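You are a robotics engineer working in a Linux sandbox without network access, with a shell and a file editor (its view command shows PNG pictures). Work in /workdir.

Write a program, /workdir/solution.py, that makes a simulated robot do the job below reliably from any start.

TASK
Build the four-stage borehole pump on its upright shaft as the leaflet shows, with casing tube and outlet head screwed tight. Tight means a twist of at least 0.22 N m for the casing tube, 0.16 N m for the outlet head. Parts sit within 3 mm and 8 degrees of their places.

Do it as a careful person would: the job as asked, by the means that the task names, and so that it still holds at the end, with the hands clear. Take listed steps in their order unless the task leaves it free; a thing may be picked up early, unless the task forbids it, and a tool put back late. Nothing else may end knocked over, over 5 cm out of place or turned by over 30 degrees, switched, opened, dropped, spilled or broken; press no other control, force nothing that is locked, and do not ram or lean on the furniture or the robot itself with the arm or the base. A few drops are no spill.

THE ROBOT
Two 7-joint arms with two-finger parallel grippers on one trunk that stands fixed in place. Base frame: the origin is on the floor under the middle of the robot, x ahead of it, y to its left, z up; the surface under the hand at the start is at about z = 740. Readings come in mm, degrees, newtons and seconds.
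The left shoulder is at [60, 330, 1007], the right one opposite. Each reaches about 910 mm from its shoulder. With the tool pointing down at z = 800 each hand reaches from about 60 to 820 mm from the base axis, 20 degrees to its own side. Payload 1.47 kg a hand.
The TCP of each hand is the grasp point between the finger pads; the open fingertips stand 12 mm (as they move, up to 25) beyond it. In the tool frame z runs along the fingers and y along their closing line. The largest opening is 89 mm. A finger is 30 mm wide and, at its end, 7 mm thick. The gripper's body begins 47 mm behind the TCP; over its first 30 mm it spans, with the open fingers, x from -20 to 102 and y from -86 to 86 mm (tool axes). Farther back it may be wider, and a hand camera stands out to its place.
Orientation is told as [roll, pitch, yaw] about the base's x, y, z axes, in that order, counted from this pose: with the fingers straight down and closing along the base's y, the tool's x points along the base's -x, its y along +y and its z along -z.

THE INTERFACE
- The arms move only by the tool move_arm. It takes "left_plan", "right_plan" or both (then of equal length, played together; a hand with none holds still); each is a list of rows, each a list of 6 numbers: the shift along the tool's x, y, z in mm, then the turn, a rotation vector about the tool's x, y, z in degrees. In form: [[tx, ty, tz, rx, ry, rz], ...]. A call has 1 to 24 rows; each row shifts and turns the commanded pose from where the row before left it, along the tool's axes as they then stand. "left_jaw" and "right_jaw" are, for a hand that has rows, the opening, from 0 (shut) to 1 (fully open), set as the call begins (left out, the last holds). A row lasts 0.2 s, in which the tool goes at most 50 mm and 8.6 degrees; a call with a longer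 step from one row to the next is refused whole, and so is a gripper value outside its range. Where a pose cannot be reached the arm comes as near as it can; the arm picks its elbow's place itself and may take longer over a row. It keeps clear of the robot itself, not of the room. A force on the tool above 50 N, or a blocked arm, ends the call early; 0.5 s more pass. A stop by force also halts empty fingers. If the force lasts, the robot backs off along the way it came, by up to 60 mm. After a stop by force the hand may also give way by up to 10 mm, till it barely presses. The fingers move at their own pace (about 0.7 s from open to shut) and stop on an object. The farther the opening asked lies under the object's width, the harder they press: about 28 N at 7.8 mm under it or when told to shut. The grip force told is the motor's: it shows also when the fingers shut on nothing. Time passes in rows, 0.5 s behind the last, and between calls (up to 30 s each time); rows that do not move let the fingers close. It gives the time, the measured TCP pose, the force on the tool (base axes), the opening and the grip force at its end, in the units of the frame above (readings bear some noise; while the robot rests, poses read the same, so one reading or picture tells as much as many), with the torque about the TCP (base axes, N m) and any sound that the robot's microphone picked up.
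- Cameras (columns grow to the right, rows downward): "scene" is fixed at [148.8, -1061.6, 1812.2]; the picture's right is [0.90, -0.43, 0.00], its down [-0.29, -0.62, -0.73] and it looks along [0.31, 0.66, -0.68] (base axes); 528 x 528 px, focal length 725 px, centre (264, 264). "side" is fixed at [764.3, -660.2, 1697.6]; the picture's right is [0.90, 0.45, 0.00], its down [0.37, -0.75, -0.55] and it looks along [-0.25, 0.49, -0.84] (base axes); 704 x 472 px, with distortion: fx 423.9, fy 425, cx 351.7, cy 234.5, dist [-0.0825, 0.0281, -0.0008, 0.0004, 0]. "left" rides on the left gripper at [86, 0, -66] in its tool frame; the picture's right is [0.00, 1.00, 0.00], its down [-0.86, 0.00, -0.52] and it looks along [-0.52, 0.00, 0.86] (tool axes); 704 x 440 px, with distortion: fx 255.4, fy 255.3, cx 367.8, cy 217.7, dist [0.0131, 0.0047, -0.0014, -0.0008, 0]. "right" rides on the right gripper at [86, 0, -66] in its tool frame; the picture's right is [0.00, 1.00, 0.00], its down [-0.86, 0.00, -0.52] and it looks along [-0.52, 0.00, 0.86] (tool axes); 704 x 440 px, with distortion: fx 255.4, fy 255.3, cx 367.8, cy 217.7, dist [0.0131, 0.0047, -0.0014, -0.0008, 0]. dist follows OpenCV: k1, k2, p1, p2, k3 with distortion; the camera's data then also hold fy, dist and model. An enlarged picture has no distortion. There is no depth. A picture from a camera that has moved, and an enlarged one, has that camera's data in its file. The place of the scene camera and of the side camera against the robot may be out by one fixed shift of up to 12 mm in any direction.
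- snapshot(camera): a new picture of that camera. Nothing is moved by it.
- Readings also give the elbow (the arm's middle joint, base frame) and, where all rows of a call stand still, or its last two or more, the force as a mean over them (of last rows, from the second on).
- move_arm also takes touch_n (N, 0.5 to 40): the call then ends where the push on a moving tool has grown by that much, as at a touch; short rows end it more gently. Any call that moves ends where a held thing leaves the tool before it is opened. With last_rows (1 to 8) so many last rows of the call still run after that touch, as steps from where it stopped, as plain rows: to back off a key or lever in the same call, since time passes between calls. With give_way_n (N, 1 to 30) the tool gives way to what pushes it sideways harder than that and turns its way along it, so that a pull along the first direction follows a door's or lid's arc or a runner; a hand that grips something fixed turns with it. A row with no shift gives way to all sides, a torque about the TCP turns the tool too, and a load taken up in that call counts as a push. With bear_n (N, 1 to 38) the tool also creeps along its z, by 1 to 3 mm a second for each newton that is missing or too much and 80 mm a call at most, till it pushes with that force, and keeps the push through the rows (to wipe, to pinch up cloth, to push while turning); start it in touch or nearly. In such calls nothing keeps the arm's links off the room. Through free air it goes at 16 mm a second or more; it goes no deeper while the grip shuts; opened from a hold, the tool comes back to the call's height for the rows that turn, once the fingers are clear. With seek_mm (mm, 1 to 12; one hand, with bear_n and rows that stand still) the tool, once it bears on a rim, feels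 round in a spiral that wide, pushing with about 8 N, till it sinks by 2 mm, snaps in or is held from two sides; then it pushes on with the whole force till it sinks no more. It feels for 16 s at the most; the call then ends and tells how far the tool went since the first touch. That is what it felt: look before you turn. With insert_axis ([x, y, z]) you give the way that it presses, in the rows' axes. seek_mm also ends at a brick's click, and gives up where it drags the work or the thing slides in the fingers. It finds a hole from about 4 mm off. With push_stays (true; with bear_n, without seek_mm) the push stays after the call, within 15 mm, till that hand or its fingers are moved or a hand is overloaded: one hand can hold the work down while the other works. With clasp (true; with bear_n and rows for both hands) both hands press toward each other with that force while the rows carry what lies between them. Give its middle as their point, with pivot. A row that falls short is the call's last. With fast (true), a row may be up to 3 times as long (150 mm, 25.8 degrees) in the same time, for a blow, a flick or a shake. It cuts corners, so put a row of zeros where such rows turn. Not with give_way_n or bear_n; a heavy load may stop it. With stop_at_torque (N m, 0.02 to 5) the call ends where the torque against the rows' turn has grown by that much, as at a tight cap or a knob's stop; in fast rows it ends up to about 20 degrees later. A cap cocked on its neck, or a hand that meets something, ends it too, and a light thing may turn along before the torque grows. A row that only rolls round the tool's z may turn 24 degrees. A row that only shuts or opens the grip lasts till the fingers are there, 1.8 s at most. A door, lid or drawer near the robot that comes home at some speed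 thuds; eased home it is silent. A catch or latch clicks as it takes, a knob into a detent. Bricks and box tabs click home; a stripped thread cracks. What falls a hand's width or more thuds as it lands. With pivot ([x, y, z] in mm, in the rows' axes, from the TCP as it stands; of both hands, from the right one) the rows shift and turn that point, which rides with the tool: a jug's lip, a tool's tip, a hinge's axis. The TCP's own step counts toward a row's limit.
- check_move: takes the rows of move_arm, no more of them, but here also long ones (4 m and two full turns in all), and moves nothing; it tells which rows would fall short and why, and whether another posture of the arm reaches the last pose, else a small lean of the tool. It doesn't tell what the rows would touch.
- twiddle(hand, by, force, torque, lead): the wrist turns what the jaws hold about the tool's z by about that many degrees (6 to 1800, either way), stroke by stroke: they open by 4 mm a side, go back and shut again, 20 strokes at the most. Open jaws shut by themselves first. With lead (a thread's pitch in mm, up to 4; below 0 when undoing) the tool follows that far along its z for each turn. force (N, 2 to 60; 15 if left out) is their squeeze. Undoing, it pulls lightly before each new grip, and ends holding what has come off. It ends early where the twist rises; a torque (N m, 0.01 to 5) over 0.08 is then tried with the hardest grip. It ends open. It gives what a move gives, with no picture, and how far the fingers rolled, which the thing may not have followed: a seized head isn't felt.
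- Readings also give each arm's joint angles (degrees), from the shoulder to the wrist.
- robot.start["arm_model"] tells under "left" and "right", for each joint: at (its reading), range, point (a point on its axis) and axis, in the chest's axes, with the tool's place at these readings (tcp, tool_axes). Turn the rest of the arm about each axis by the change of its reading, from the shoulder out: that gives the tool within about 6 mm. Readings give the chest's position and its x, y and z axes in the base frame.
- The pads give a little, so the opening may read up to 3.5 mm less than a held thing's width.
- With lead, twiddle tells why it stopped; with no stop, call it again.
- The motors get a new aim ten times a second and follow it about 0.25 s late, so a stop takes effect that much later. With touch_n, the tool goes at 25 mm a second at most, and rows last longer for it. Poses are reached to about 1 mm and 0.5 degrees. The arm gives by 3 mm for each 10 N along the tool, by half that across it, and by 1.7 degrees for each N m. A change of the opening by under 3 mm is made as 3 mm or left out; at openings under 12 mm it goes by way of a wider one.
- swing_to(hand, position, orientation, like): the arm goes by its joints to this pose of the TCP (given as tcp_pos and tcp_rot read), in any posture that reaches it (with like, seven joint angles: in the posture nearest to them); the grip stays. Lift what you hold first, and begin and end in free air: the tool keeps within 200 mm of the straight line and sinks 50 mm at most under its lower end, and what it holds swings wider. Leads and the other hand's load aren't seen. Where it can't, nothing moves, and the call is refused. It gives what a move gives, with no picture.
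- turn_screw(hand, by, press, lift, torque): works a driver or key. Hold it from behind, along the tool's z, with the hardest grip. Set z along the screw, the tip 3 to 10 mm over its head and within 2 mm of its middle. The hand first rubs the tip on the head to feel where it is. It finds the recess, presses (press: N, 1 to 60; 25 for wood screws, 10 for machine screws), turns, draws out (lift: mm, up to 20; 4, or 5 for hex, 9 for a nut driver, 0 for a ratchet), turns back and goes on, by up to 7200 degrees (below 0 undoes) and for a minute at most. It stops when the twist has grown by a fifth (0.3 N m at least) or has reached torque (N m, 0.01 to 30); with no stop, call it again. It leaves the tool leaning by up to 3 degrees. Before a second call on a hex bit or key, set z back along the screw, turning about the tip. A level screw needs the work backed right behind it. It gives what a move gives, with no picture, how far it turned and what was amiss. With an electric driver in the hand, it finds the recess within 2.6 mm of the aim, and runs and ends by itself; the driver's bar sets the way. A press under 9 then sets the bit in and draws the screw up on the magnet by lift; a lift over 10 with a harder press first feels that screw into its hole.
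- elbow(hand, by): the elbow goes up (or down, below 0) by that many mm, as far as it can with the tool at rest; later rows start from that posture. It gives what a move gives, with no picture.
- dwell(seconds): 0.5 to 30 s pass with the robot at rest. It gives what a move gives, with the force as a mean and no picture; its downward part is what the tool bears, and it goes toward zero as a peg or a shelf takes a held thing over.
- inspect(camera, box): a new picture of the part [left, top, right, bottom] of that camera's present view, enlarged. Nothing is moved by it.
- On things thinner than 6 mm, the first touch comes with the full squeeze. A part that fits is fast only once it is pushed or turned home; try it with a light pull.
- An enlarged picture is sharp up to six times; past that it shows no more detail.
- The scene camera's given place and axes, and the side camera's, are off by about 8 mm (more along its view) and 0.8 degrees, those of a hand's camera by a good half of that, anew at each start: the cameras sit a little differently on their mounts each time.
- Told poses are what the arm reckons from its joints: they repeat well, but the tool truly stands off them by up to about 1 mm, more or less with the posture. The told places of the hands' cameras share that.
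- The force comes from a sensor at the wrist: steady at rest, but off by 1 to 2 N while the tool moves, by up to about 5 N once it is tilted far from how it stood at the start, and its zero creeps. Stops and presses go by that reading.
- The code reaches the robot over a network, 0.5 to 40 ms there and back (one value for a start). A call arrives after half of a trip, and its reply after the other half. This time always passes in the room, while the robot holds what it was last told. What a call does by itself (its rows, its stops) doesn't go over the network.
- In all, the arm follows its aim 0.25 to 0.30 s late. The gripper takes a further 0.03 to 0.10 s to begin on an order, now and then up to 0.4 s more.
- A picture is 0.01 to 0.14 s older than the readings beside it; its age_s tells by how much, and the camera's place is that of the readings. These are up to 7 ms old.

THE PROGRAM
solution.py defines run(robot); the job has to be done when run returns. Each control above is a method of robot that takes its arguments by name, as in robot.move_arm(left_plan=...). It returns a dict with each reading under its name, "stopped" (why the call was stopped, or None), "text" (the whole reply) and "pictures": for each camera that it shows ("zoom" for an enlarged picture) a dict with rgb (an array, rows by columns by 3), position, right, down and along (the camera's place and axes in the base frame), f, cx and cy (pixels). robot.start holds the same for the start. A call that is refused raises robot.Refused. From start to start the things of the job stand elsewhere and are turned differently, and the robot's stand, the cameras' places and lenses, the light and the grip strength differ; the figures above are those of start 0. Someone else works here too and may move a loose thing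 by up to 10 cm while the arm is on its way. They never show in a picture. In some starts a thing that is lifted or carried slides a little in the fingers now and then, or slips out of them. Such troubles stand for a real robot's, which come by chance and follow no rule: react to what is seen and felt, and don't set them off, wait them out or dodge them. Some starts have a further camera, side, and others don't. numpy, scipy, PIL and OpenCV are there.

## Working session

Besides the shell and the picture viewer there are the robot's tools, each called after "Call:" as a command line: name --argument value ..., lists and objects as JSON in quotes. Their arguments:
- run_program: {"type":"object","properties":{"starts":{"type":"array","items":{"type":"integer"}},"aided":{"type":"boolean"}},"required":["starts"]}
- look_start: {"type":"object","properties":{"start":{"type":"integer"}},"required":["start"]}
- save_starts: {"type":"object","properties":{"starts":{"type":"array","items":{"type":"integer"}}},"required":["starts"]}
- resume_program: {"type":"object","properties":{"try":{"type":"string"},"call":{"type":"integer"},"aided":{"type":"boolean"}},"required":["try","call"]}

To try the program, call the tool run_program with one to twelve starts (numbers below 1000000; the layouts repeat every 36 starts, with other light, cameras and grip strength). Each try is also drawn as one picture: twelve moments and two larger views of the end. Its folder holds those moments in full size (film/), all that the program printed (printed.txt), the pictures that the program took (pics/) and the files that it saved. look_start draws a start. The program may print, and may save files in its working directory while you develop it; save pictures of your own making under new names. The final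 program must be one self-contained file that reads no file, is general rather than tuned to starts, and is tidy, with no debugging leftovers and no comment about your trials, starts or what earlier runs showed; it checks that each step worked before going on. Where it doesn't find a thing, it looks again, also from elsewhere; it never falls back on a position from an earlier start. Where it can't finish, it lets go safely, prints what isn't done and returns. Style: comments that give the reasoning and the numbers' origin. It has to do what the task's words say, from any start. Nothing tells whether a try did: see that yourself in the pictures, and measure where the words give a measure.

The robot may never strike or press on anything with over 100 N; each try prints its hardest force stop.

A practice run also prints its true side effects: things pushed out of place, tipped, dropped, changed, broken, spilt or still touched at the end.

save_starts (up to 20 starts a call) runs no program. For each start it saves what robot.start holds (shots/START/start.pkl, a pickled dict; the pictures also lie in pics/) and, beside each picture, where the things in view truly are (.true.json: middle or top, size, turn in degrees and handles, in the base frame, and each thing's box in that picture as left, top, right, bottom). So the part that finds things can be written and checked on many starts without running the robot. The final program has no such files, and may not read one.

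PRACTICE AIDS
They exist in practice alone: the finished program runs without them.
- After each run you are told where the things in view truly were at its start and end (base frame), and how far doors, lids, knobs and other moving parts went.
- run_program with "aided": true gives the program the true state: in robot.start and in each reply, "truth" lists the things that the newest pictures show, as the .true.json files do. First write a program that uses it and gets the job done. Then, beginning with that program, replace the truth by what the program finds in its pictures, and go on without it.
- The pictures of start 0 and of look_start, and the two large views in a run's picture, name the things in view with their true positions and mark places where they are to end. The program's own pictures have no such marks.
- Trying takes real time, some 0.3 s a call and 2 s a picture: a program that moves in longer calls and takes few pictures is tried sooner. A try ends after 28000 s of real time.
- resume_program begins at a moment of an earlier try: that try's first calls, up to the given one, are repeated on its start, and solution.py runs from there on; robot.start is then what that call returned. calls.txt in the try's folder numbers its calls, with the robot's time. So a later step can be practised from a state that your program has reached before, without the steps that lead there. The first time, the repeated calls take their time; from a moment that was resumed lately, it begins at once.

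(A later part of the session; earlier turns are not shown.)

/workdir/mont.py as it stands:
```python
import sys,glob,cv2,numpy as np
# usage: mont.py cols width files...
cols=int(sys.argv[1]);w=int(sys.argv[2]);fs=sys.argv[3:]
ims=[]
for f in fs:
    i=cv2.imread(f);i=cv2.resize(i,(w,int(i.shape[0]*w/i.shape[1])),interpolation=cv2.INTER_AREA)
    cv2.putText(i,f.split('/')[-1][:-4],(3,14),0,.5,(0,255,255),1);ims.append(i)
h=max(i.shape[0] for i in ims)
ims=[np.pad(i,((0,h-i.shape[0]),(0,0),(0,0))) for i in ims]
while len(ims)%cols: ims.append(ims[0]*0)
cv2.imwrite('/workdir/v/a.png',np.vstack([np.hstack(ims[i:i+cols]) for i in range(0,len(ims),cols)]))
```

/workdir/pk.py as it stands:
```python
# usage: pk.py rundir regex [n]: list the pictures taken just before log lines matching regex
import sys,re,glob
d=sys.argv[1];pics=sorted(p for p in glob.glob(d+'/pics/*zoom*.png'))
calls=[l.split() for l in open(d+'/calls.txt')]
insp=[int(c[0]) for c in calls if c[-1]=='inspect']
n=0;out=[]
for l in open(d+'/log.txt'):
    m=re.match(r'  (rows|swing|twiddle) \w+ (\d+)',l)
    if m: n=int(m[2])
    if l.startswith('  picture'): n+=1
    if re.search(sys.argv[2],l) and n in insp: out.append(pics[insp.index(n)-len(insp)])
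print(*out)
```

View /workdir/v/a.png

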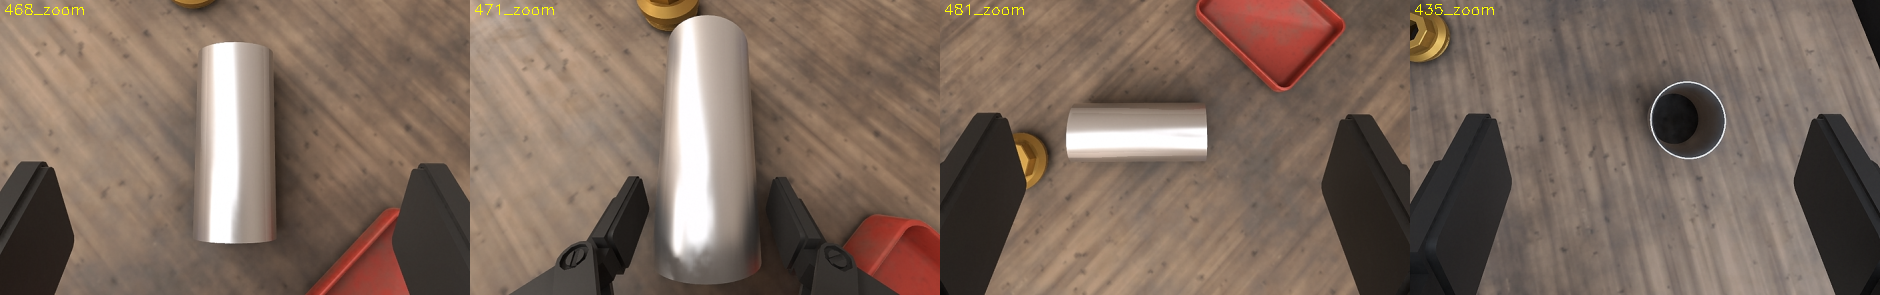

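```bash
cd /workdir; for s in 2 13; do grep -v picture runs/031_start$s/log.txt | sed -n '/TAKE bearing sleeve/,/PUT bearing sleeve/p' | grep -E 'TAKE|shut|located|touch_n|SET' | cut -c1-170; done; grep -B3 'spider the pump' runs/031_start13/log.txt | cut -c1-200;  python mont.py 4 470 $(python pk.py runs/031_start13 '^  axis.* 0.31$') $(python pk.py runs/031_start13 '^  axis' | tr ' ' '\n' | sed -n '16,18p')
```

```text
TAKE bearing sleeve [636.5, 113.71, 740.0] left heading -82.5 lean 44.0 32 13.91
  located [1.41, 1.63, 0.0] 0.97 True
  rows left 274 426.3 2 {'touch_n': 6.0} tcp [636.1, 123.2, 774.9] err [-0.71, -0.49, -0.48] j [-11, 42, 24, 103, 49, 37, -117] F [0.5, 0.0, -0.2] w 32.4  
  located [-0.54, -0.15, 0.0] 0.96 True
  shut 0.0
SETBACK fit the bearing sleeve the fingers have not closed on it
TAKE bearing sleeve [638.09, 105.6, 740.0] left heading 247.5 lean 44.0 32 14.13
  located [1.11, 1.48, 0.0] 0.98 True
  rows left 310 480.9 2 {'touch_n': 6.0} tcp [642.4, 114.5, 775.7] err [-0.02, -0.36, 0.32] j [-4, 55, 16, 76, 32, 68, -122] F [0.4, -0.3, 0.1] w 31.6  
  located [0.1, 0.25, 0.0] 0.95 True
  shut 16.0
SET DOWN bearing sleeve 2.72 [700.0, 0.0, 740.0] 177.0
  rows left 316 491.1 2 {'touch_n': 6.0} tcp [700.1, 9.0, 775.8] err [1.13, 1.13, 12.0] j [5, 55, 19, 79, 44, 37, -102] F [0.1, -0.1, 0.8] w 16.0 TOUCH 
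TAKE bearing sleeve [701.31, 1.03, 740.0] right heading 82.5 lean 44.0 32 0.65
  located [-1.78, -2.37, 0.0] 0.98 True
  rows right 323 505.7 2 {'touch_n': 6.0} tcp [698.5, -8.8, 771.8] err [0.06, 0.89, 0.92] j [0, 57, 27, 80, 35, 34, -98] F [0.8, 0.1, 0.8] w 32.0  
  located [0.3, 0.35, 0.0] 0.97 True
  shut 16.4
  rows right 331 514.2 1 {'touch_n': 6.0} tcp [565.6, 81.2, 919.4] err [0.6, 0.22, 9.62] j [3, 30, 32, 101, 39, 38, -92] F [0.5, 0.4, 0.8] w 16.4 TOUCH 
TAKE bearing sleeve [638.5, -28.19, 740.0] right heading 90.0 lean 44.0 32 13.65
  located [0.37, -0.37, 0.0] 0.98 True
  rows right 306 496.1 2 {'touch_n': 6.0} tcp [638.5, -36.5, 775.6] err [-0.37, 0.47, 0.22] j [-4, 48, 26, 94, 41, 38, -110] F [0.6, 0.7, 0.6] w 31.7  
  located [0.05, 0.54, 0.0] 0.96 True
  shut 0.0
SETBACK fit the bearing sleeve the fingers have not closed on it
TAKE bearing sleeve [641.0, -21.02, 740.0] left heading 247.5 lean 44.0 32 13.69
  located [-0.81, 0.3, 0.0] 0.98 True
  rows left 341 550.7 2 {'touch_n': 6.0} tcp [643.7, -12.9, 775.4] err [0.29, 0.05, 0.02] j [6, 61, 19, 66, 31, 63, -112] F [-0.4, -1.4, -1.7] w 32.3  
  located [0.35, -0.44, 0.0] 0.96 True
  shut 16.0
SET DOWN bearing sleeve 2.29 [700.0, -20.0, 740.0] 177.0
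  rows left 347 560.0 2 {'touch_n': 6.0} tcp [699.4, -11.2, 775.1] err [0.53, -0.12, 11.8] j [7, 57, 20, 77, 42, 37, -99] F [0.4, -1.6, -1.1] w 16.0 TOUCH 
TAKE bearing sleeve [700.41, -20.2, 740.0] right heading -52.5 lean 44.0 32 1.29
  located [-0.52, 0.59, 0.0] 0.98 True
  rows right 354 573.3 2 {'touch_n': 6.0} tcp [694.7, -13.2, 771.1] err [-0.07, -0.27, 0.22] j [47, 68, -18, 53, -30, 65, 107] F [0.0, 0.8, 0.4] w 32.0  
  located [0.2, -0.15, 0.0] 0.96 True
  shut 16.3
  rows right 362 582.5 1 {'touch_n': 6.0} tcp [557.3, -8.5, 918.5] err [0.56, 0.49, 9.47] j [58, 15, -19, 118, -60, 34, 101] F [0.2, 0.8, 0.3] w 16.3 TOUCH 
  held [0.54, 0.2, -1.33] 0.86
  picture right [564.5, -10.93, 897.0] 15
  axis right [3.22, -2.48, 0.0] -22.22 0.31
SETBACK fit the bearing spider the pump's axis does not show
```

View /workdir/v/a.png

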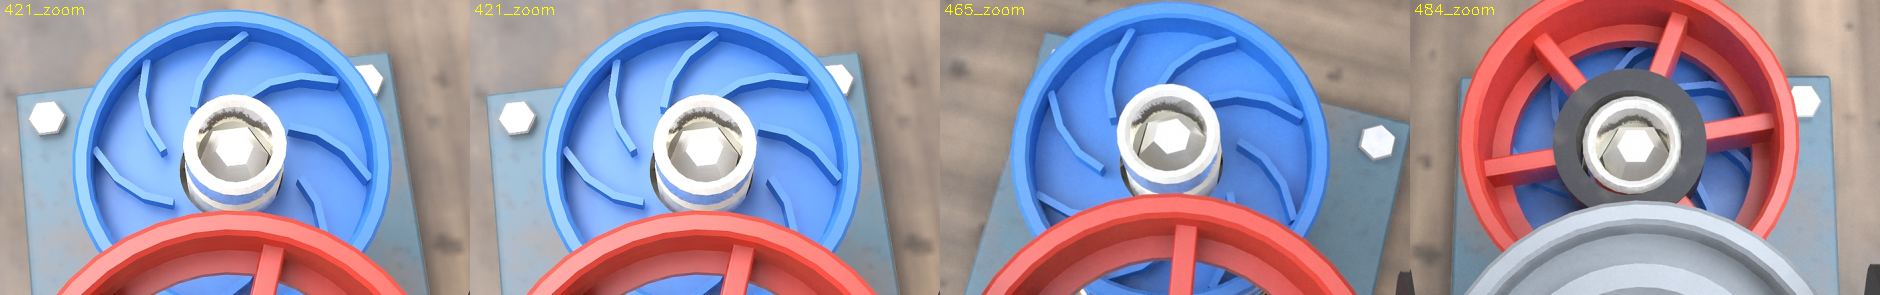

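```bash
cd /workdir; wc -l src/*.py; cat mkdev.sh; cat src/10_basics.py src/12_parts.py src/15_view.py
```

```text
   81 src/10_basics.py
   72 src/12_parts.py
  138 src/15_view.py
   84 src/17_fit.py
  145 src/18_find.py
   59 src/20_chain.py
   62 src/25_room.py
  258 src/30_hand.py
  146 src/40_bench.py
  190 src/50_parts.py
  265 src/55_stack.py
 1500 total
#!/bin/bash
# development solution: a frozen copy of the modules and the dev helpers
cd /workdir
{ cat src/[1-8]*.py; sed -n '3,$p' dev.py | sed '1i import glob'; [ -n "$1" ] && cat "$1"; } > solution.py
python -m py_compile solution.py
"""Builds the four-stage borehole pump.

The hands' cameras are calibrated on the grain of the bench, which is then mapped. Each part is
picked up with leaning fingers, so that the hand's camera looks straight down on it; the part and
the shaft are measured from one pose, and the part is taken down till it touches at the height
that it should have. The casing tube is first stood on end. Tube and head are screwed down from
above to a torque. After any setback the hands are cleared, the bench is mapped anew and the step
is tried again.

Lengths are in mm and angles in degrees; places are in the robot's base frame.
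"""
import itertools
from collections import Counter
from dataclasses import dataclass

import cv2
import numpy as np
from scipy.ndimage import maximum_filter
from scipy.optimize import least_squares
from scipy.spatial.distance import cdist
from scipy.spatial.transform import Rotation

BENCH = 740.0       # height of the bench top, from the task
UP = np.array([0.0, 0.0, 1.0])


class Setback(Exception):
    """A step has gone wrong, but may work when tried again."""


# dev{
LOG = open("log.txt", "w")
def note(*words):
    print(*[np.round(w * 1.0, 2).tolist() if isinstance(w, (np.ndarray, float)) else w for w in words], file=LOG, flush=True)
def note_move(what, hand, reply, *more):
    g = lambda k: np.array(reply[hand.name + "_" + k], float)
    why = reply["stopped"] or ""
    why = "TOUCH" if "changed by as much as was asked" in why else why[:400]
    note("  " + what, hand.name, getattr(hand.robot, "n", ""), reply["t"], *more, "tcp", g("tcp_pos"), "err", g("tcp_pos") - hand.aim[0], "j", np.round(g("joint angles")).astype(int).tolist(), "F", g("contact_force"), "w", float(g("grip_width")), why, "")
    heard = [l for l in reply["text"].split("\n") if "sound" in l or "hear" in l or "thud" in l]
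    if heard or why not in ("", "TOUCH"): note("  EVENT", reply["t"], g("tcp_pos"), why[:150], heard)
# }dev
# ------------------------------------------------------------------ geometry

def unit(vector):
    return vector / np.linalg.norm(vector, axis=-1, keepdims=True)


def wrap(angle, period=360.0):
    return (angle + period / 2) % period - period / 2


def level(heading):
    """Horizontal unit vector at this angle from the base's x axis."""
    a = np.radians(heading)
    return np.stack([np.cos(a), np.sin(a), np.zeros_like(a)], -1)


def bearing(vector):
    return np.degrees(np.arctan2(vector[..., 1], vector[..., 0]))


def turn(rotation_vector):
    """Rotation matrix of a rotation vector in degrees."""
    return Rotation.from_rotvec(np.asarray(rotation_vector, float), degrees=True).as_matrix()


def turn_of(matrix):
    return Rotation.from_matrix(matrix).as_rotvec(degrees=True)


def attitude(heading, lean):
    """Tool axes (as columns) with level closing line and the fingers leaning from straight
    down towards the heading. The hand's camera is then on the heading's side, on top."""
    ahead, t = level(heading), np.radians(np.asarray(lean, float))[..., None]
    x, z = ahead * np.cos(t) + UP * np.sin(t), ahead * np.sin(t) - UP * np.cos(t)
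    return np.stack([x, np.cross(z, x), z], -1)


def at_height(point, z):
    return np.array([point[0], point[1], z], float)


# --------------------------------------------------------------------- parts

# Colours as ranges of lightness, red over green and blue over green, against the wood's.
WOOD = (-1.0, 0.35), (-0.13, 0.13), (-0.13, 0.15)
BLUE = (-0.6, 0.6), (-1.2, -0.25), (0.25, 1.0)
RED = (-0.7, 0.5), (0.3, 1.3), (-0.3, 0.3)
GREEN = (-0.5, 0.6), (-1.6, -0.35), (-0.7, -0.05)
BRASS = (-0.7, 0.9), (-0.2, 0.35), (-1.0, -0.07)
WHITE = (0.25, 1.2), (-0.25, 0.05), (-0.06, 0.25)
GREY = (-0.1, 0.9), (-0.25, 0.05), (0.0, 0.25)
BLACK = (-1.8, 0.2), (-0.25, 0.05), (0.0, 0.25)
SHADE = (-2.5, 0.1), (-0.25, 0.3), (-0.7, 0.25)
SLATE = (-0.7, 0.4), (-0.5, -0.1), (0.1, 0.4)
STEEL = (0.15, 1.5), (-0.3, 0.0), (0.0, 0.3)
THIN_STEEL = (-0.3, 1.5), (-0.3, 0.02), (0.02, 0.3)


@dataclass(frozen=True)
class Kind:
    """A kind of round part. Measures are in mm, from pictures; heights count from its foot."""
    name: str
    rings: tuple        # round edges (radius, height) that show from above, the clearest first
    bands: tuple        # (radius, height, colour) of places that tell it from the other kinds
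    radius: float
    height: float
    width: float = 0    # across the wall that the fingers hold
    low: float = 0      # the lowest that a finger's corner comes


STRAINER = Kind("strainer ring", ((28.2, 26), (29.6, 26)), ((28.85, 26, THIN_STEEL), (18, 0, SHADE)), 29.5, 26, 59, 15)
SPACER = Kind("thrust spacer", ((6.2, 11.5), (8.3, 11.5)), ((7.3, 11.5, BRASS), (2, 6, SHADE)), 8.3, 12, 16.5, 2.5)
CUP = Kind("stage cup", ((24.1, 15), (27, 15), (9.5, 3)), ((25.5, 15, BLACK),), 27, 15.5, 54, 4.5)
IMPELLER = Kind("stage impeller", ((21.5, 7.7), (12, 8), (5.4, 21)), ((15, 8, WHITE), (19.5, 8, WHITE)), 21.5, 21, 16.5, 11)
DIFFUSER = Kind("stage diffuser", ((24, 11.3), (27, 11.3), (8.9, 3.8)), ((25.5, 11.3, BLUE),), 27, 11.5, 54, 4)
SLEEVE = Kind("bearing sleeve", ((6, 11), (8.1, 11)), ((7, 11, WHITE), (2, 6, SHADE)), 8.1, 11, 16, 2.5)
SPIDER = Kind("bearing spider", ((24, 18.5), (27, 18.5), (12.5, 14), (8.6, 14)), ((25.5, 18.5, RED),), 27, 18.5, 54, 5)
SEAT = Kind("valve seat", ((23.8, 12.5), (27, 12.5), (19, 10.5), (11.8, 7.5)), ((25.5, 12.5, GREY), (15, 9, GREY)), 27, 12.5, 54, 4)
POPPET = Kind("poppet", ((17.5, 8.5), (5.1, 21)), ((12, 8.5, GREEN),), 17.5, 21, 12, 12)
HEAD = Kind("outlet head", ((12.8, 43), (20, 43), (24.3, 21), (29.8, 17)), ((16.3, 43, BRASS), (5, 40, SHADE)),
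            30, 43, 42, 27)
BASE = Kind("pump base", ((24, 60), (26.5, 60)), ((15, 48, BRASS), (50, 8, SLATE)), 62, 60)
TUBE = Kind("casing tube", ((28.5, 138), (30, 138)), ((29.2, 138, THIN_STEEL),), 30, 138, 59.5, 108)

LOOSE_KINDS = TUBE, HEAD, STRAINER, SPIDER, DIFFUSER, SEAT, CUP, IMPELLER, POPPET, SPACER, SLEEVE

# The shaft is a hexagon with a tapered tip; the impellers' bores are hexagons, too.
SHAFT_TOP, SHAFT_RADIUS = 157.0, 6.0
TIP_APOTHEM, BORE_APOTHEM = 2.65, 5.35

# The leaflet's steps, with the height above the bench at which each part's foot comes to rest.
# Tube and head rest on their threads there, and go 4 mm lower as they are screwed down.
STEPS = [(STRAINER, 22.0), (SPACER, 48.0),
         *((kind, first + 22 * stage) for stage in range(4)
           for kind, first in ((CUP, 57.2), (IMPELLER, 60.0), (DIFFUSER, 69.8))),
         (SLEEVE, 148.3), (SPIDER, 144.5), (SEAT, 160.3), (POPPET, 164.0), (TUBE, 51.6), (HEAD, 178.6)]
LEAFLET_WIDTH, LEAFLET_HEIGHT, LEAFLET_LEAN = 420.0, 270.0, 30.0
TIGHT = {TUBE: 0.22, HEAD: 0.16}              # N m, from the task
THREAD_LEAD, THREAD_TRAVEL = 1.5, 4.3


@dataclass(eq=False)
class Thing:
    """A part on the bench."""
    kind: Kind
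    foot: np.ndarray
    score: float = 1.0
    heading: float = None                     # of the tube's axis while it lies on its side

    def top(self):
        return self.foot + (self.kind.rings[0][1] if self.heading is None else self.kind.radius) * UP


# ------------------------------------------------------------------ pictures

class View:
    """An enlarged, and so undistorted, picture with its camera.

    `mount` corrects the camera's told place (mm) and axes (degrees). `wood` is the bench's
    colour to this camera: colours are judged against it, which takes out light and colour cast."""

    def __init__(self, picture, mount, wood):
        self.rgb = picture["rgb"]
        self.tone = np.log((self.rgb + 10.0) / (wood + 10.0)).astype(np.float32)
        self.size = np.array(self.rgb.shape[1::-1])
        self.told_place = np.array(picture["position"], float)
        axes = np.array([picture["right"], picture["down"], picture["along"]], float).T
        self.told_axes = Rotation.from_matrix(axes).as_matrix()
        # The told centre counts from the corner of a pixel, array indices from its middle.
        self.lens = np.array([[picture["f"], 0, picture["cx"] - 0.5],
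                              [0, picture["f"], picture["cy"] - 0.5], [0, 0, 1]])
        self.slopes = edge_tensor(self.tone)
        self.correct(mount)

    def correct(self, mount):
        self.place = self.told_place + self.told_axes @ mount[:3]
        self.axes = self.told_axes @ turn(mount[3:6])

    def project(self, points):
        local = (np.asarray(points, float) - self.place) @ self.axes @ self.lens.T
        return local[..., :2] / np.maximum(local[..., 2:], 1e-3)

    def on_plane(self, pixels, z):
        rays = np.c_[pixels, np.ones(len(pixels))] @ np.linalg.inv(self.lens).T @ self.axes.T
        return self.place + rays * ((z - self.place[2]) / rays[:, 2:])

    def shows(self, points, margin=2):
        pixels = self.project(points)
        return ((pixels > margin) & (pixels < self.size - 1 - margin)).all(-1)

    def pixel_size(self, point):
        """Millimetres to a pixel at that point."""
        return (point - self.place) @ self.axes[:, 2] / self.lens[0, 0]

    def plan(self, corner, shape, z, scale=1.0):
        """The level plane at height z redrawn as a map (columns along x, rows along y, `scale`
        mm to a pixel), and the part of that map which the picture covers."""
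        steps = np.column_stack([[scale, 0, 0], [0, scale, 0], at_height(corner, z) - self.place])
        matrix, flags = self.lens @ self.axes.T @ steps, cv2.INTER_LINEAR | cv2.WARP_INVERSE_MAP
        shrink = scale * self.lens[0, 0] / (self.place[2] - z)
        tone = cv2.GaussianBlur(self.tone, (0, 0), shrink / 2.5) if shrink > 1.5 else self.tone
        size = (int(shape[0]), int(shape[1]))
        seen = cv2.warpPerspective(np.full(tone.shape[:2], 255, np.uint8), matrix, size, flags=flags)
        return cv2.warpPerspective(tone, matrix, size, flags=flags, borderMode=cv2.BORDER_REPLICATE), seen == 255


def edge_tensor(tone):
    """For each pixel the squared slope of the colours: as a vector at twice the slope's angle,
    so that dark-to-light and light-to-dark edges are alike, and as its whole size."""
    # The wood's grain and shadows are mostly in lightness, so changes of hue weigh more.
    smooth = cv2.GaussianBlur(colour(tone) * np.float32([1.5, 2, 2]), (0, 0), 0.8)
    dx, dy = (cv2.Sobel(smooth, cv2.CV_32F, *order, scale=1 / 8) for order in ((1, 0), (0, 1)))
    xx, yy, xy = (cv2.transform(product, np.ones((1, 3))) for product in (dx * dx, dy * dy, dx * dy))
    return cv2.GaussianBlur(np.dstack([xx - yy, 2 * xy, xx + yy]), (0, 0), 0.6)


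def sample(image, pixels):
    """Bilinear values of an image at an array of pixels."""
    flat = pixels.reshape(-1, pixels.shape[-2], 2).astype(np.float32)
    values = cv2.remap(image, flat, None, cv2.INTER_LINEAR, borderMode=cv2.BORDER_REPLICATE)
    return values.reshape(pixels.shape[:-1] + image.shape[2:])


def colour(tone):
    """Lightness, red over green and blue over green of a tone, all as logarithms against wood."""
    return np.stack([tone.mean(-1), tone[..., 0] - tone[..., 1], tone[..., 2] - tone[..., 1]], -1)


def is_wood(tone):
    return (np.abs(colour(cv2.GaussianBlur(tone, (0, 0), 1.5))) < [0.5, 0.1, 0.14]).all(-1)


# --------------------------------------------------------------- calibration

FIELD = np.array([[270.0, -700.0], [930.0, 510.0]])      # corners of the bench within reach


def match_grain(views, search):
    """Pixels that show the same speck of wood in two views, as (view, view, pixels, pixels)."""
    half, scale = 12, 0.8                     # patches of 20 mm
    reach = half + int(search / scale)
    maps, pairs = [], []
    for view in views:
        tone, seen = view.plan(FIELD[0], (FIELD[1] - FIELD[0]) / scale, BENCH, scale)
        grain = cv2.GaussianBlur(tone.mean(2), (0, 0), 1) - cv2.GaussianBlur(tone.mean(2), (0, 0), 5)
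        bare = cv2.erode((is_wood(tone) & seen).astype(np.uint8), np.ones((2 * half + 7,) * 2), borderValue=0)
        bare[:reach] = bare[-reach:] = bare[:, :reach] = bare[:, -reach:] = 0
        maps.append((grain, bare))
    for a, b in itertools.combinations(range(len(views)), 2):
        specks = cv2.goodFeaturesToTrack(maps[a][0], 60, 0.05, half, mask=maps[a][1] & maps[b][1], blockSize=9)
        found = []
        for x, y in np.reshape([] if specks is None else specks, (-1, 2)).astype(int):
            likeness = cv2.matchTemplate(maps[b][0][y - reach:y + reach + 1, x - reach:x + reach + 1],
                                         maps[a][0][y - half:y + half + 1, x - half:x + half + 1],
                                         cv2.TM_CCOEFF_NORMED)
            _, best, _, (u, v) = cv2.minMaxLoc(likeness)
            if best > 0.8 and 0 < min(u, v) and max(u, v) < len(likeness) - 1:
                offset = summit(likeness[v - 1:v + 2, u - 1:u + 2])
                if np.abs(offset).max() < 1:
                    found.append([[x, y], np.array([x + u, y + v]) + half - reach + offset])
        if len(found) > 3:
            points = np.insert(FIELD[0] + scale * np.array(found), 2, BENCH, -1)
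            pairs.append((views[a], views[b], views[a].project(points[:, 0]), views[b].project(points[:, 1])))
    return pairs


def summit(w):
    """Where the paraboloid through 3 by 3 values has its top, from their middle."""
    twist = (w[2, 2] + w[0, 0] - w[0, 2] - w[2, 0]) / 4
    bend = np.array([[w[1, 2] + w[1, 0] - 2 * w[1, 1], twist], [twist, w[2, 1] + w[0, 1] - 2 * w[1, 1]]])
    return -np.linalg.pinv(bend) @ [w[1, 2] - w[1, 0], w[2, 1] - w[0, 1]] / 2


def find_mount(views):
    """The camera's error on its mount: the one at which views from different headings and leans
    agree on where the wood's specks are. The views are corrected by it. Also returns the median
    disagreement that is left, in mm."""
    def misses(mount):
        for view in views:
            view.correct(mount)
        apart = [(a.on_plane(in_a, BENCH) - b.on_plane(in_b, BENCH))[:, :2].ravel() for a, b, in_a, in_b in pairs]
        return np.concatenate(apart + [mount / [50, 50, 50, 5, 5, 5]])

    mount = np.zeros(6)
    for search in (20, 4):                    # the told mount can put a speck 15 mm off
        pairs = match_grain(views, search)
        mount = least_squares(misses, mount, loss="soft_l1", f_scale=0.3).x
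    left = np.abs(misses(mount))
    return mount, np.median(left) if len(left) > 200 else np.inf
```

```bash
cd /workdir; cat src/17_fit.py src/18_find.py src/20_chain.py
```

```text
# ------------------------------------------------- fitting outlines to edges

FAINT_EDGE = 0.05       # slope of the log colours per pixel at which an edge counts half


def on_edges(view, points, onward, slopes, power=1.0):
    """How well curves lie on edges that run their way, per point. `onward` is each point moved
    a little along its curve. With power 1 any clear edge counts as 1, whatever its contrast;
    with a lower power strong edges count more, which makes the best place stand out sharper."""
    pixels = view.project(points)
    dx, dy = np.moveaxis(unit(view.project(onward) - pixels + 1e-9), -1, 0)
    slope = sample(slopes, pixels)
    across = slope[..., 0] * (dy * dy - dx * dx) - slope[..., 1] * 2 * dx * dy
    inside = ((pixels > 1) & (pixels < view.size - 2)).all(-1)
    return inside * across / (slope[..., 2] + FAINT_EDGE ** 2) ** power


def fit(views, outline, start, reach, rounds=4):
    """The values at which outline(values, view) lies best on the views' edges, and a score of
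    up to 1. It searches a grid within `reach` of the start (the first value is in mm), then
    ever finer ones; edges are widened to suit each grid, so that none falls between its points."""
    best, step = np.array(start, float), np.array(reach, float) / 3
    grid = np.array(list(itertools.product(*[range(-3, 4) if size else [0] for size in step])))
    for _ in range(rounds):
        values, total = best + grid * step, 0
        for view in views:
            points, onward = outline(values, view)
            blur = 0.4 * step[0] / view.pixel_size(points[len(grid) // 2].mean(0))
            slopes = cv2.GaussianBlur(view.slopes, (0, 0), blur) if blur > 0.5 else view.slopes
            total = total + on_edges(view, points, onward, slopes, 0.75).mean(-1)
        best, step = values[np.argmax(total)], step / 3
    return best, np.mean([on_edges(view, *outline(best[None], view), view.slopes).mean() for view in views])


def circle(radius, height, count=48):
    return radius * level(np.arange(count) * 360 / count) + height * UP


def round_outline(rings):
    """Outline of level circles (radius, height) round an upright axis; values: its foot."""
    return arcs_outline(np.vstack([circle(radius, height) for radius, height in rings]))


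def arcs_outline(shape):
    """The same for any points on such circles."""
    return lambda feet, view: (feet[:, None] + shape, feet[:, None] + shape @ turn(UP).T)


def held_outline(kind, across):
    """The arcs of a part that show between fingers which close along `across`."""
    shape = np.vstack([circle(radius, height, 96) for radius, height in kind.rings])
    return arcs_outline(shape[np.abs(shape @ across) < kind.width / 2 - 1])


def polygon_outline(sides, apothem):
    """Outline of a level regular polygon; values: its middle and the heading of one of its flats."""
    along = np.tile(np.linspace(-0.8, 0.8, 9), sides)[:, None] * apothem * np.tan(np.pi / sides)

    def outline(values, view):
        normals = values[:, 3:] + np.repeat(np.arange(sides) * 360 / sides, 9)
        points = values[:, None, :3] + apothem * level(normals) + along * level(normals + 90)
        return points, points + 0.1 * level(normals + 90)
    return outline


def lying_tube_outline(values, view):
    """Outline of the tube on its side; values: x and y of its middle, and its heading."""
    middle = np.insert(values[:, :2], 2, BENCH + TUBE.radius, 1)[:, None]
    axis, across = level(values[:, 2:]), level(values[:, 2:] + 90)
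    # Seen along the axis, the camera stands at this angle round the tube, and sees this far round.
    aside, above = np.sum((view.place - middle) * across, -1), view.place[2] - middle[..., 2]
    facing, half = np.arctan2(above, aside), np.arccos(TUBE.radius / np.hypot(above, aside))
    ends, flanks = np.linspace(-0.9, 0.9, 16), np.linspace(-0.95, 0.95, 24)
    lengthwise = np.r_[-np.ones(16), np.ones(16), flanks, flanks]
    roundwise = np.r_[ends, ends, -np.ones(24), np.ones(24)]
    on_end = np.arange(80) < 32

    def surface(lengthwise, roundwise):
        angle = (facing + half * roundwise)[..., None]
        return (middle + axis * lengthwise[:, None] * TUBE.height / 2
                + TUBE.radius * (across * np.cos(angle) + UP * np.sin(angle)))
    return surface(lengthwise, roundwise), surface(lengthwise + 0.01 * ~on_end, roundwise + 0.01 * on_end)


# -------------------------------------------------------------- finding things

def within(colours, ranges):
    return ((colours > np.array(ranges)[:, 0]) & (colours < np.array(ranges)[:, 1])).all(-1)


def colour_at(view, points):
    return np.median(colour(sample(view.tone, view.project(points)[None])[0]), 0)


def ring_places(view, kind):
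    """Feet of whatever shows rings of the size of this kind's clearest ones, at their height."""
    height = kind.rings[0][1]
    covered = view.on_plane(np.array([[0, 0], [1, 0], [0, 1], [1, 1]]) * view.size, BENCH + height)[:, :2]
    low, high = np.maximum(covered.min(0), FIELD[0]), np.minimum(covered.max(0), FIELD[1])
    if (high - low).min() < 20:
        return []
    tone, seen = view.plan(low, high - low, BENCH + height)
    slopes = edge_tensor(tone)
    slopes *= (seen / (slopes[..., 2] + FAINT_EDGE ** 2))[..., None]
    y, x = np.mgrid[-32:33, -32:33]
    rings = sum(np.exp(-2 * (np.hypot(x, y) - r) ** 2) / r for r, z in kind.rings if abs(z - height) < 1)
    rings, twice = rings / rings.sum(), 2 * np.arctan2(y, x)
    score = (cv2.filter2D(slopes[..., 0], -1, rings * np.cos(twice))
             + cv2.filter2D(slopes[..., 1], -1, rings * np.sin(twice)))
    rows, columns = np.nonzero((score > 0.45) & (score == maximum_filter(score, 15)))
    return [at_height(low + place, BENCH) for place in zip(columns, rows)]


def likeness(view, kind, foot):
    """How well the view shows this kind of part standing there: about 0.7 to 1 for the real one."""
    if not all(within(colour_at(view, foot + circle(r, z)), ranges) for r, z, ranges in kind.bands):
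        return 0.0
    return on_edges(view, *round_outline(kind.rings)(foot[None], view), view.slopes).mean()


def confirm(views, kind, foot):
    """The part at its best place near there, scored by the two best views of the place: a ring
    at another height fits in one view only, and in the others something may hide the part."""
    top = circle(kind.rings[0][0], kind.rings[0][1], 8)
    views = [view for view in views if view.shows(foot + top).all()] or views
    foot, _ = fit(views, round_outline(kind.rings), foot, (1.5, 1.5, 0), 1)
    scores = sorted(likeness(view, kind, foot) for view in views)
    return Thing(kind, foot, np.mean(scores[-2:]))


def find_round_things(views, kinds):
    """The round parts that stand on the bench in these views."""
    sightings = []
    for kind, view in itertools.product(kinds, views):
        for foot in ring_places(view, kind):
            # Wood all round tells a part from a picture on the leaflet or a bolt on the base.
            if kind is BASE or within(colour_at(view, foot + circle(kind.radius + 7, 0)), WOOD):
                if likeness(view, kind, foot) > 0.5:
                    sightings.append(confirm(views, kind, foot))
    things = []
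    # Large parts go first, since their hubs and holes can look like small parts.
    for sighting in sorted(sightings, key=lambda s: (s.kind.radius < 10, -s.score)):
        if sighting.score > 0.55 and all(
                np.linalg.norm(sighting.foot - other.foot) > sighting.kind.radius + other.kind.radius - 6
                for other in things):
            things.append(sighting)
    return things


def colour_map(views, ranges, z=BENCH):
    """On a map of the field with 2 mm cells, the share of the views that show this colour."""
    plans = [view.plan(FIELD[0], (FIELD[1] - FIELD[0]) / 2, z, 2.0) for view in views]
    votes = sum(within(colour(tone), ranges) & seen for tone, seen in plans)
    return votes / np.maximum(sum(seen for _, seen in plans), 1)


def patches(mask, fill, least):
    """The connected patches of such a map as lists of points, the largest first. Gaps under
    `fill` mm are closed, and what is narrower than `least` mm is left out."""
    mask = mask.astype(np.uint8)
    for operation, size in ((cv2.MORPH_CLOSE, fill), (cv2.MORPH_OPEN, least)):
        mask = cv2.morphologyEx(mask, operation, cv2.getStructuringElement(cv2.MORPH_ELLIPSE, (size // 4 * 2 + 1,) * 2))
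    count, labels = cv2.connectedComponents(mask)
    return sorted((FIELD[0] + 2.0 * np.argwhere(labels.T == label) for label in range(1, count)), key=len, reverse=True)


def find_leaflet(views):
    """The middle of the leaflet's foot and the heading in which it leans away, or None. On a map
    of the bench, its paper begins along its foot in every view from in front."""
    white = colour_map(views, WHITE) > 0.3
    paper = patches(white, 10, 60)
    if not paper or len(paper[0]) < 3000:
        return None

    def sharpest_start(heading):
        depths = np.sort(paper[0] @ level(heading)[:2])
        lines = np.arange(depths[0], depths[-1], 1.0)
        before, at, behind = (np.searchsorted(depths, lines + offset) for offset in (-10, 0, 10))
        rise = behind - 2 * at + before
        return rise.max(), lines[rise.argmax()], heading
    _, depth, heading = max(sharpest_start(heading) for heading in np.arange(-30.0, 30.0, 0.5))
    # The margin along the foot bears no print, and so shows the whole width.
    points = FIELD[0] + 2.0 * np.argwhere(white.T)
    along = points[np.abs(points @ level(heading)[:2] - depth - 6) < 4] @ level(heading + 90)[:2]
    middle = max(np.arange(-400.0, 400.0, 2), key=lambda middle: np.sum(np.abs(along - middle) < LEAFLET_WIDTH / 2))
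    return depth * level(heading) + middle * level(heading + 90) + BENCH * UP, heading


def find_plate(views, axis):
    """Blocks for the pump's square plate, which is turned as its four white bolts are."""
    ring = axis + circle(71, 8, 360)
    white = sum(within(colour(sample(view.tone, view.project(ring)[None])[0]), WHITE) * view.shows(ring) for view in views)
    diagonal = np.angle(white @ np.exp(4j * np.radians(np.arange(360))), deg=True) / 4
    return [block(axis, 5, 0, 120, 120, diagonal + 45)] + [
        block(axis + 71 * level(diagonal + quarter), 9, 6) for quarter in (0, 90, 180, 270)]


def find_trays(views):
    """Blocks for red things that are much larger than the spider."""
    boxes = [cv2.minAreaRect(points.astype(np.float32))
             for points in patches(colour_map(views, RED, BENCH + 20) > 0.5, 20, 70)]
    return [block(middle, 35, 3, *size, heading) for middle, size, heading in boxes]


def find_lying_tube(views, room):
    """The tube on its side, or None. Its bright streak says about where; its edges say the rest.
    `room` holds the other things, which may be as bright."""
    middle_height = BENCH + TUBE.radius
    found = []
    for view in views:
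        for points in patches(colour_map([view], STEEL, middle_height + 20) > 0.5, 6, 10)[:5]:
            middle = at_height(points.mean(0), middle_height)
            if 120 < len(points) < 2500 and room.gaps(at_height(middle, BENCH + 1), 0) > 15:
                direction = np.linalg.eigh(np.cov(points.T))[1][:, 1]
                found.append((len(points), middle, bearing(direction)))
    tubes = []
    for _, middle, heading in sorted(found, key=lambda streak: -streak[0])[:4]:
        showing = [view for view in views if view.shows(middle, 30)]
        if showing:
            rough, _ = fit(showing, lying_tube_outline, (*middle[:2], heading), (30, 30, 15), 1)
            tubes.append(fit_lying_tube(showing, rough, 10))
    return max((tube for tube in tubes if tube.score > 0.3), key=lambda tube: tube.score, default=None)


def fit_lying_tube(views, guess, reach):
    (x, y, heading), score = fit(views, lying_tube_outline, guess, (reach, reach, reach * 0.6))
    return Thing(TUBE, np.array([x, y, BENCH]), score, heading)


# ---------------------------------------------------------------- kinematics

WRIST_TO_TCP = 247.0


class Chain:
    """One arm's kinematics, for many postures at once; used to choose postures and check room."""

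    def __init__(self, model, chest, side):
        self.side = side                      # +1 for the left arm, -1 for the right one
        self.home = np.array(model["at"])
        self.limits = np.array(model["range"])
        self.points = np.array(model["point"]) + chest
        self.axes = unit(np.array(model["axis"]))
        self.tcp = np.array(model["tcp"]) + chest
        self.tool = Rotation.from_matrix(np.array(model["tool_axes"]).T).as_matrix()
        self.shoulder = self.points[0]

    def forward(self, joints):
        """TCP, tool axes, and each joint's point and axis, for rows of joint angles."""
        n = len(joints)
        rot, shift = np.tile(np.eye(3), (n, 1, 1)), np.zeros((n, 3))
        points, axes = np.empty((n, 7, 3)), np.empty((n, 7, 3))
        for i in range(7):
            points[:, i], axes[:, i] = rot @ self.points[i] + shift, rot @ self.axes[i]
            rot = rot @ turn(np.outer(joints[:, i] - self.home[i], self.axes[i]))
            shift = points[:, i] - rot @ self.points[i]
        return rot @ self.tcp + shift, rot @ self.tool, points, axes

    def solve(self, tcp, tool, near=None):
        """Postures for rows of poses, and which of them are reached with room to spare.

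        Of all postures that reach a pose, this takes the one with the elbow up and the wrist
        least twisted, or with `near` the one next to that posture."""
        tcp, tool = np.reshape(tcp, (-1, 3)), np.reshape(tool, (-1, 3, 3))
        if near is None:
            azimuth = bearing(tcp - WRIST_TO_TCP * tool[:, :, 2] - self.shoulder)
            twist = wrap(bearing(tool[:, :, 1]) + 90 - azimuth)
            joints = np.tile([0.0, 15, 0, 110, 0, 45, 0], (len(tcp), 1))
            joints[:, 0], joints[:, 6] = -self.side * azimuth, self.side * twist
            liked, weight = np.zeros(7), np.array([0, 0, 1, 0, 0.5, 0, 0.05])
        else:
            joints = np.array(np.broadcast_to(near, (len(tcp), 7)), float)
            liked, weight = joints.copy(), np.full(7, 0.3)
        for step in range(40):
            p, rot, points, axes = self.forward(joints)
            # Lengths count in units of 200 mm, so that they weigh about as much as radians.
            miss = np.c_[(tcp - p) / 200, np.radians(turn_of(tool @ rot.transpose(0, 2, 1)))]
            jac = np.concatenate([np.cross(axes, p[:, None] - points) / 200, axes], 2)
            inverse = jac @ np.linalg.inv(jac.transpose(0, 2, 1) @ jac + 2e-3 * np.eye(6))
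            pull = np.radians(liked - joints)[..., None] * weight[:, None] * (step < 30)
            move = (inverse @ (miss[..., None] - jac.transpose(0, 2, 1) @ pull) + pull)[..., 0]
            move /= np.maximum(1, np.abs(move).max(1, keepdims=True) / 0.3)
            joints = np.clip(joints + np.degrees(move), *self.limits.T)
        spare = np.minimum(joints - self.limits[:, 0], self.limits[:, 1] - joints).min(1)
        # The arm is fully stretched with joint 4 at 23 degrees.
        return joints, (np.abs(miss).max(1) < 0.005) & (spare > 10) & (joints[:, 3] > 40)
```

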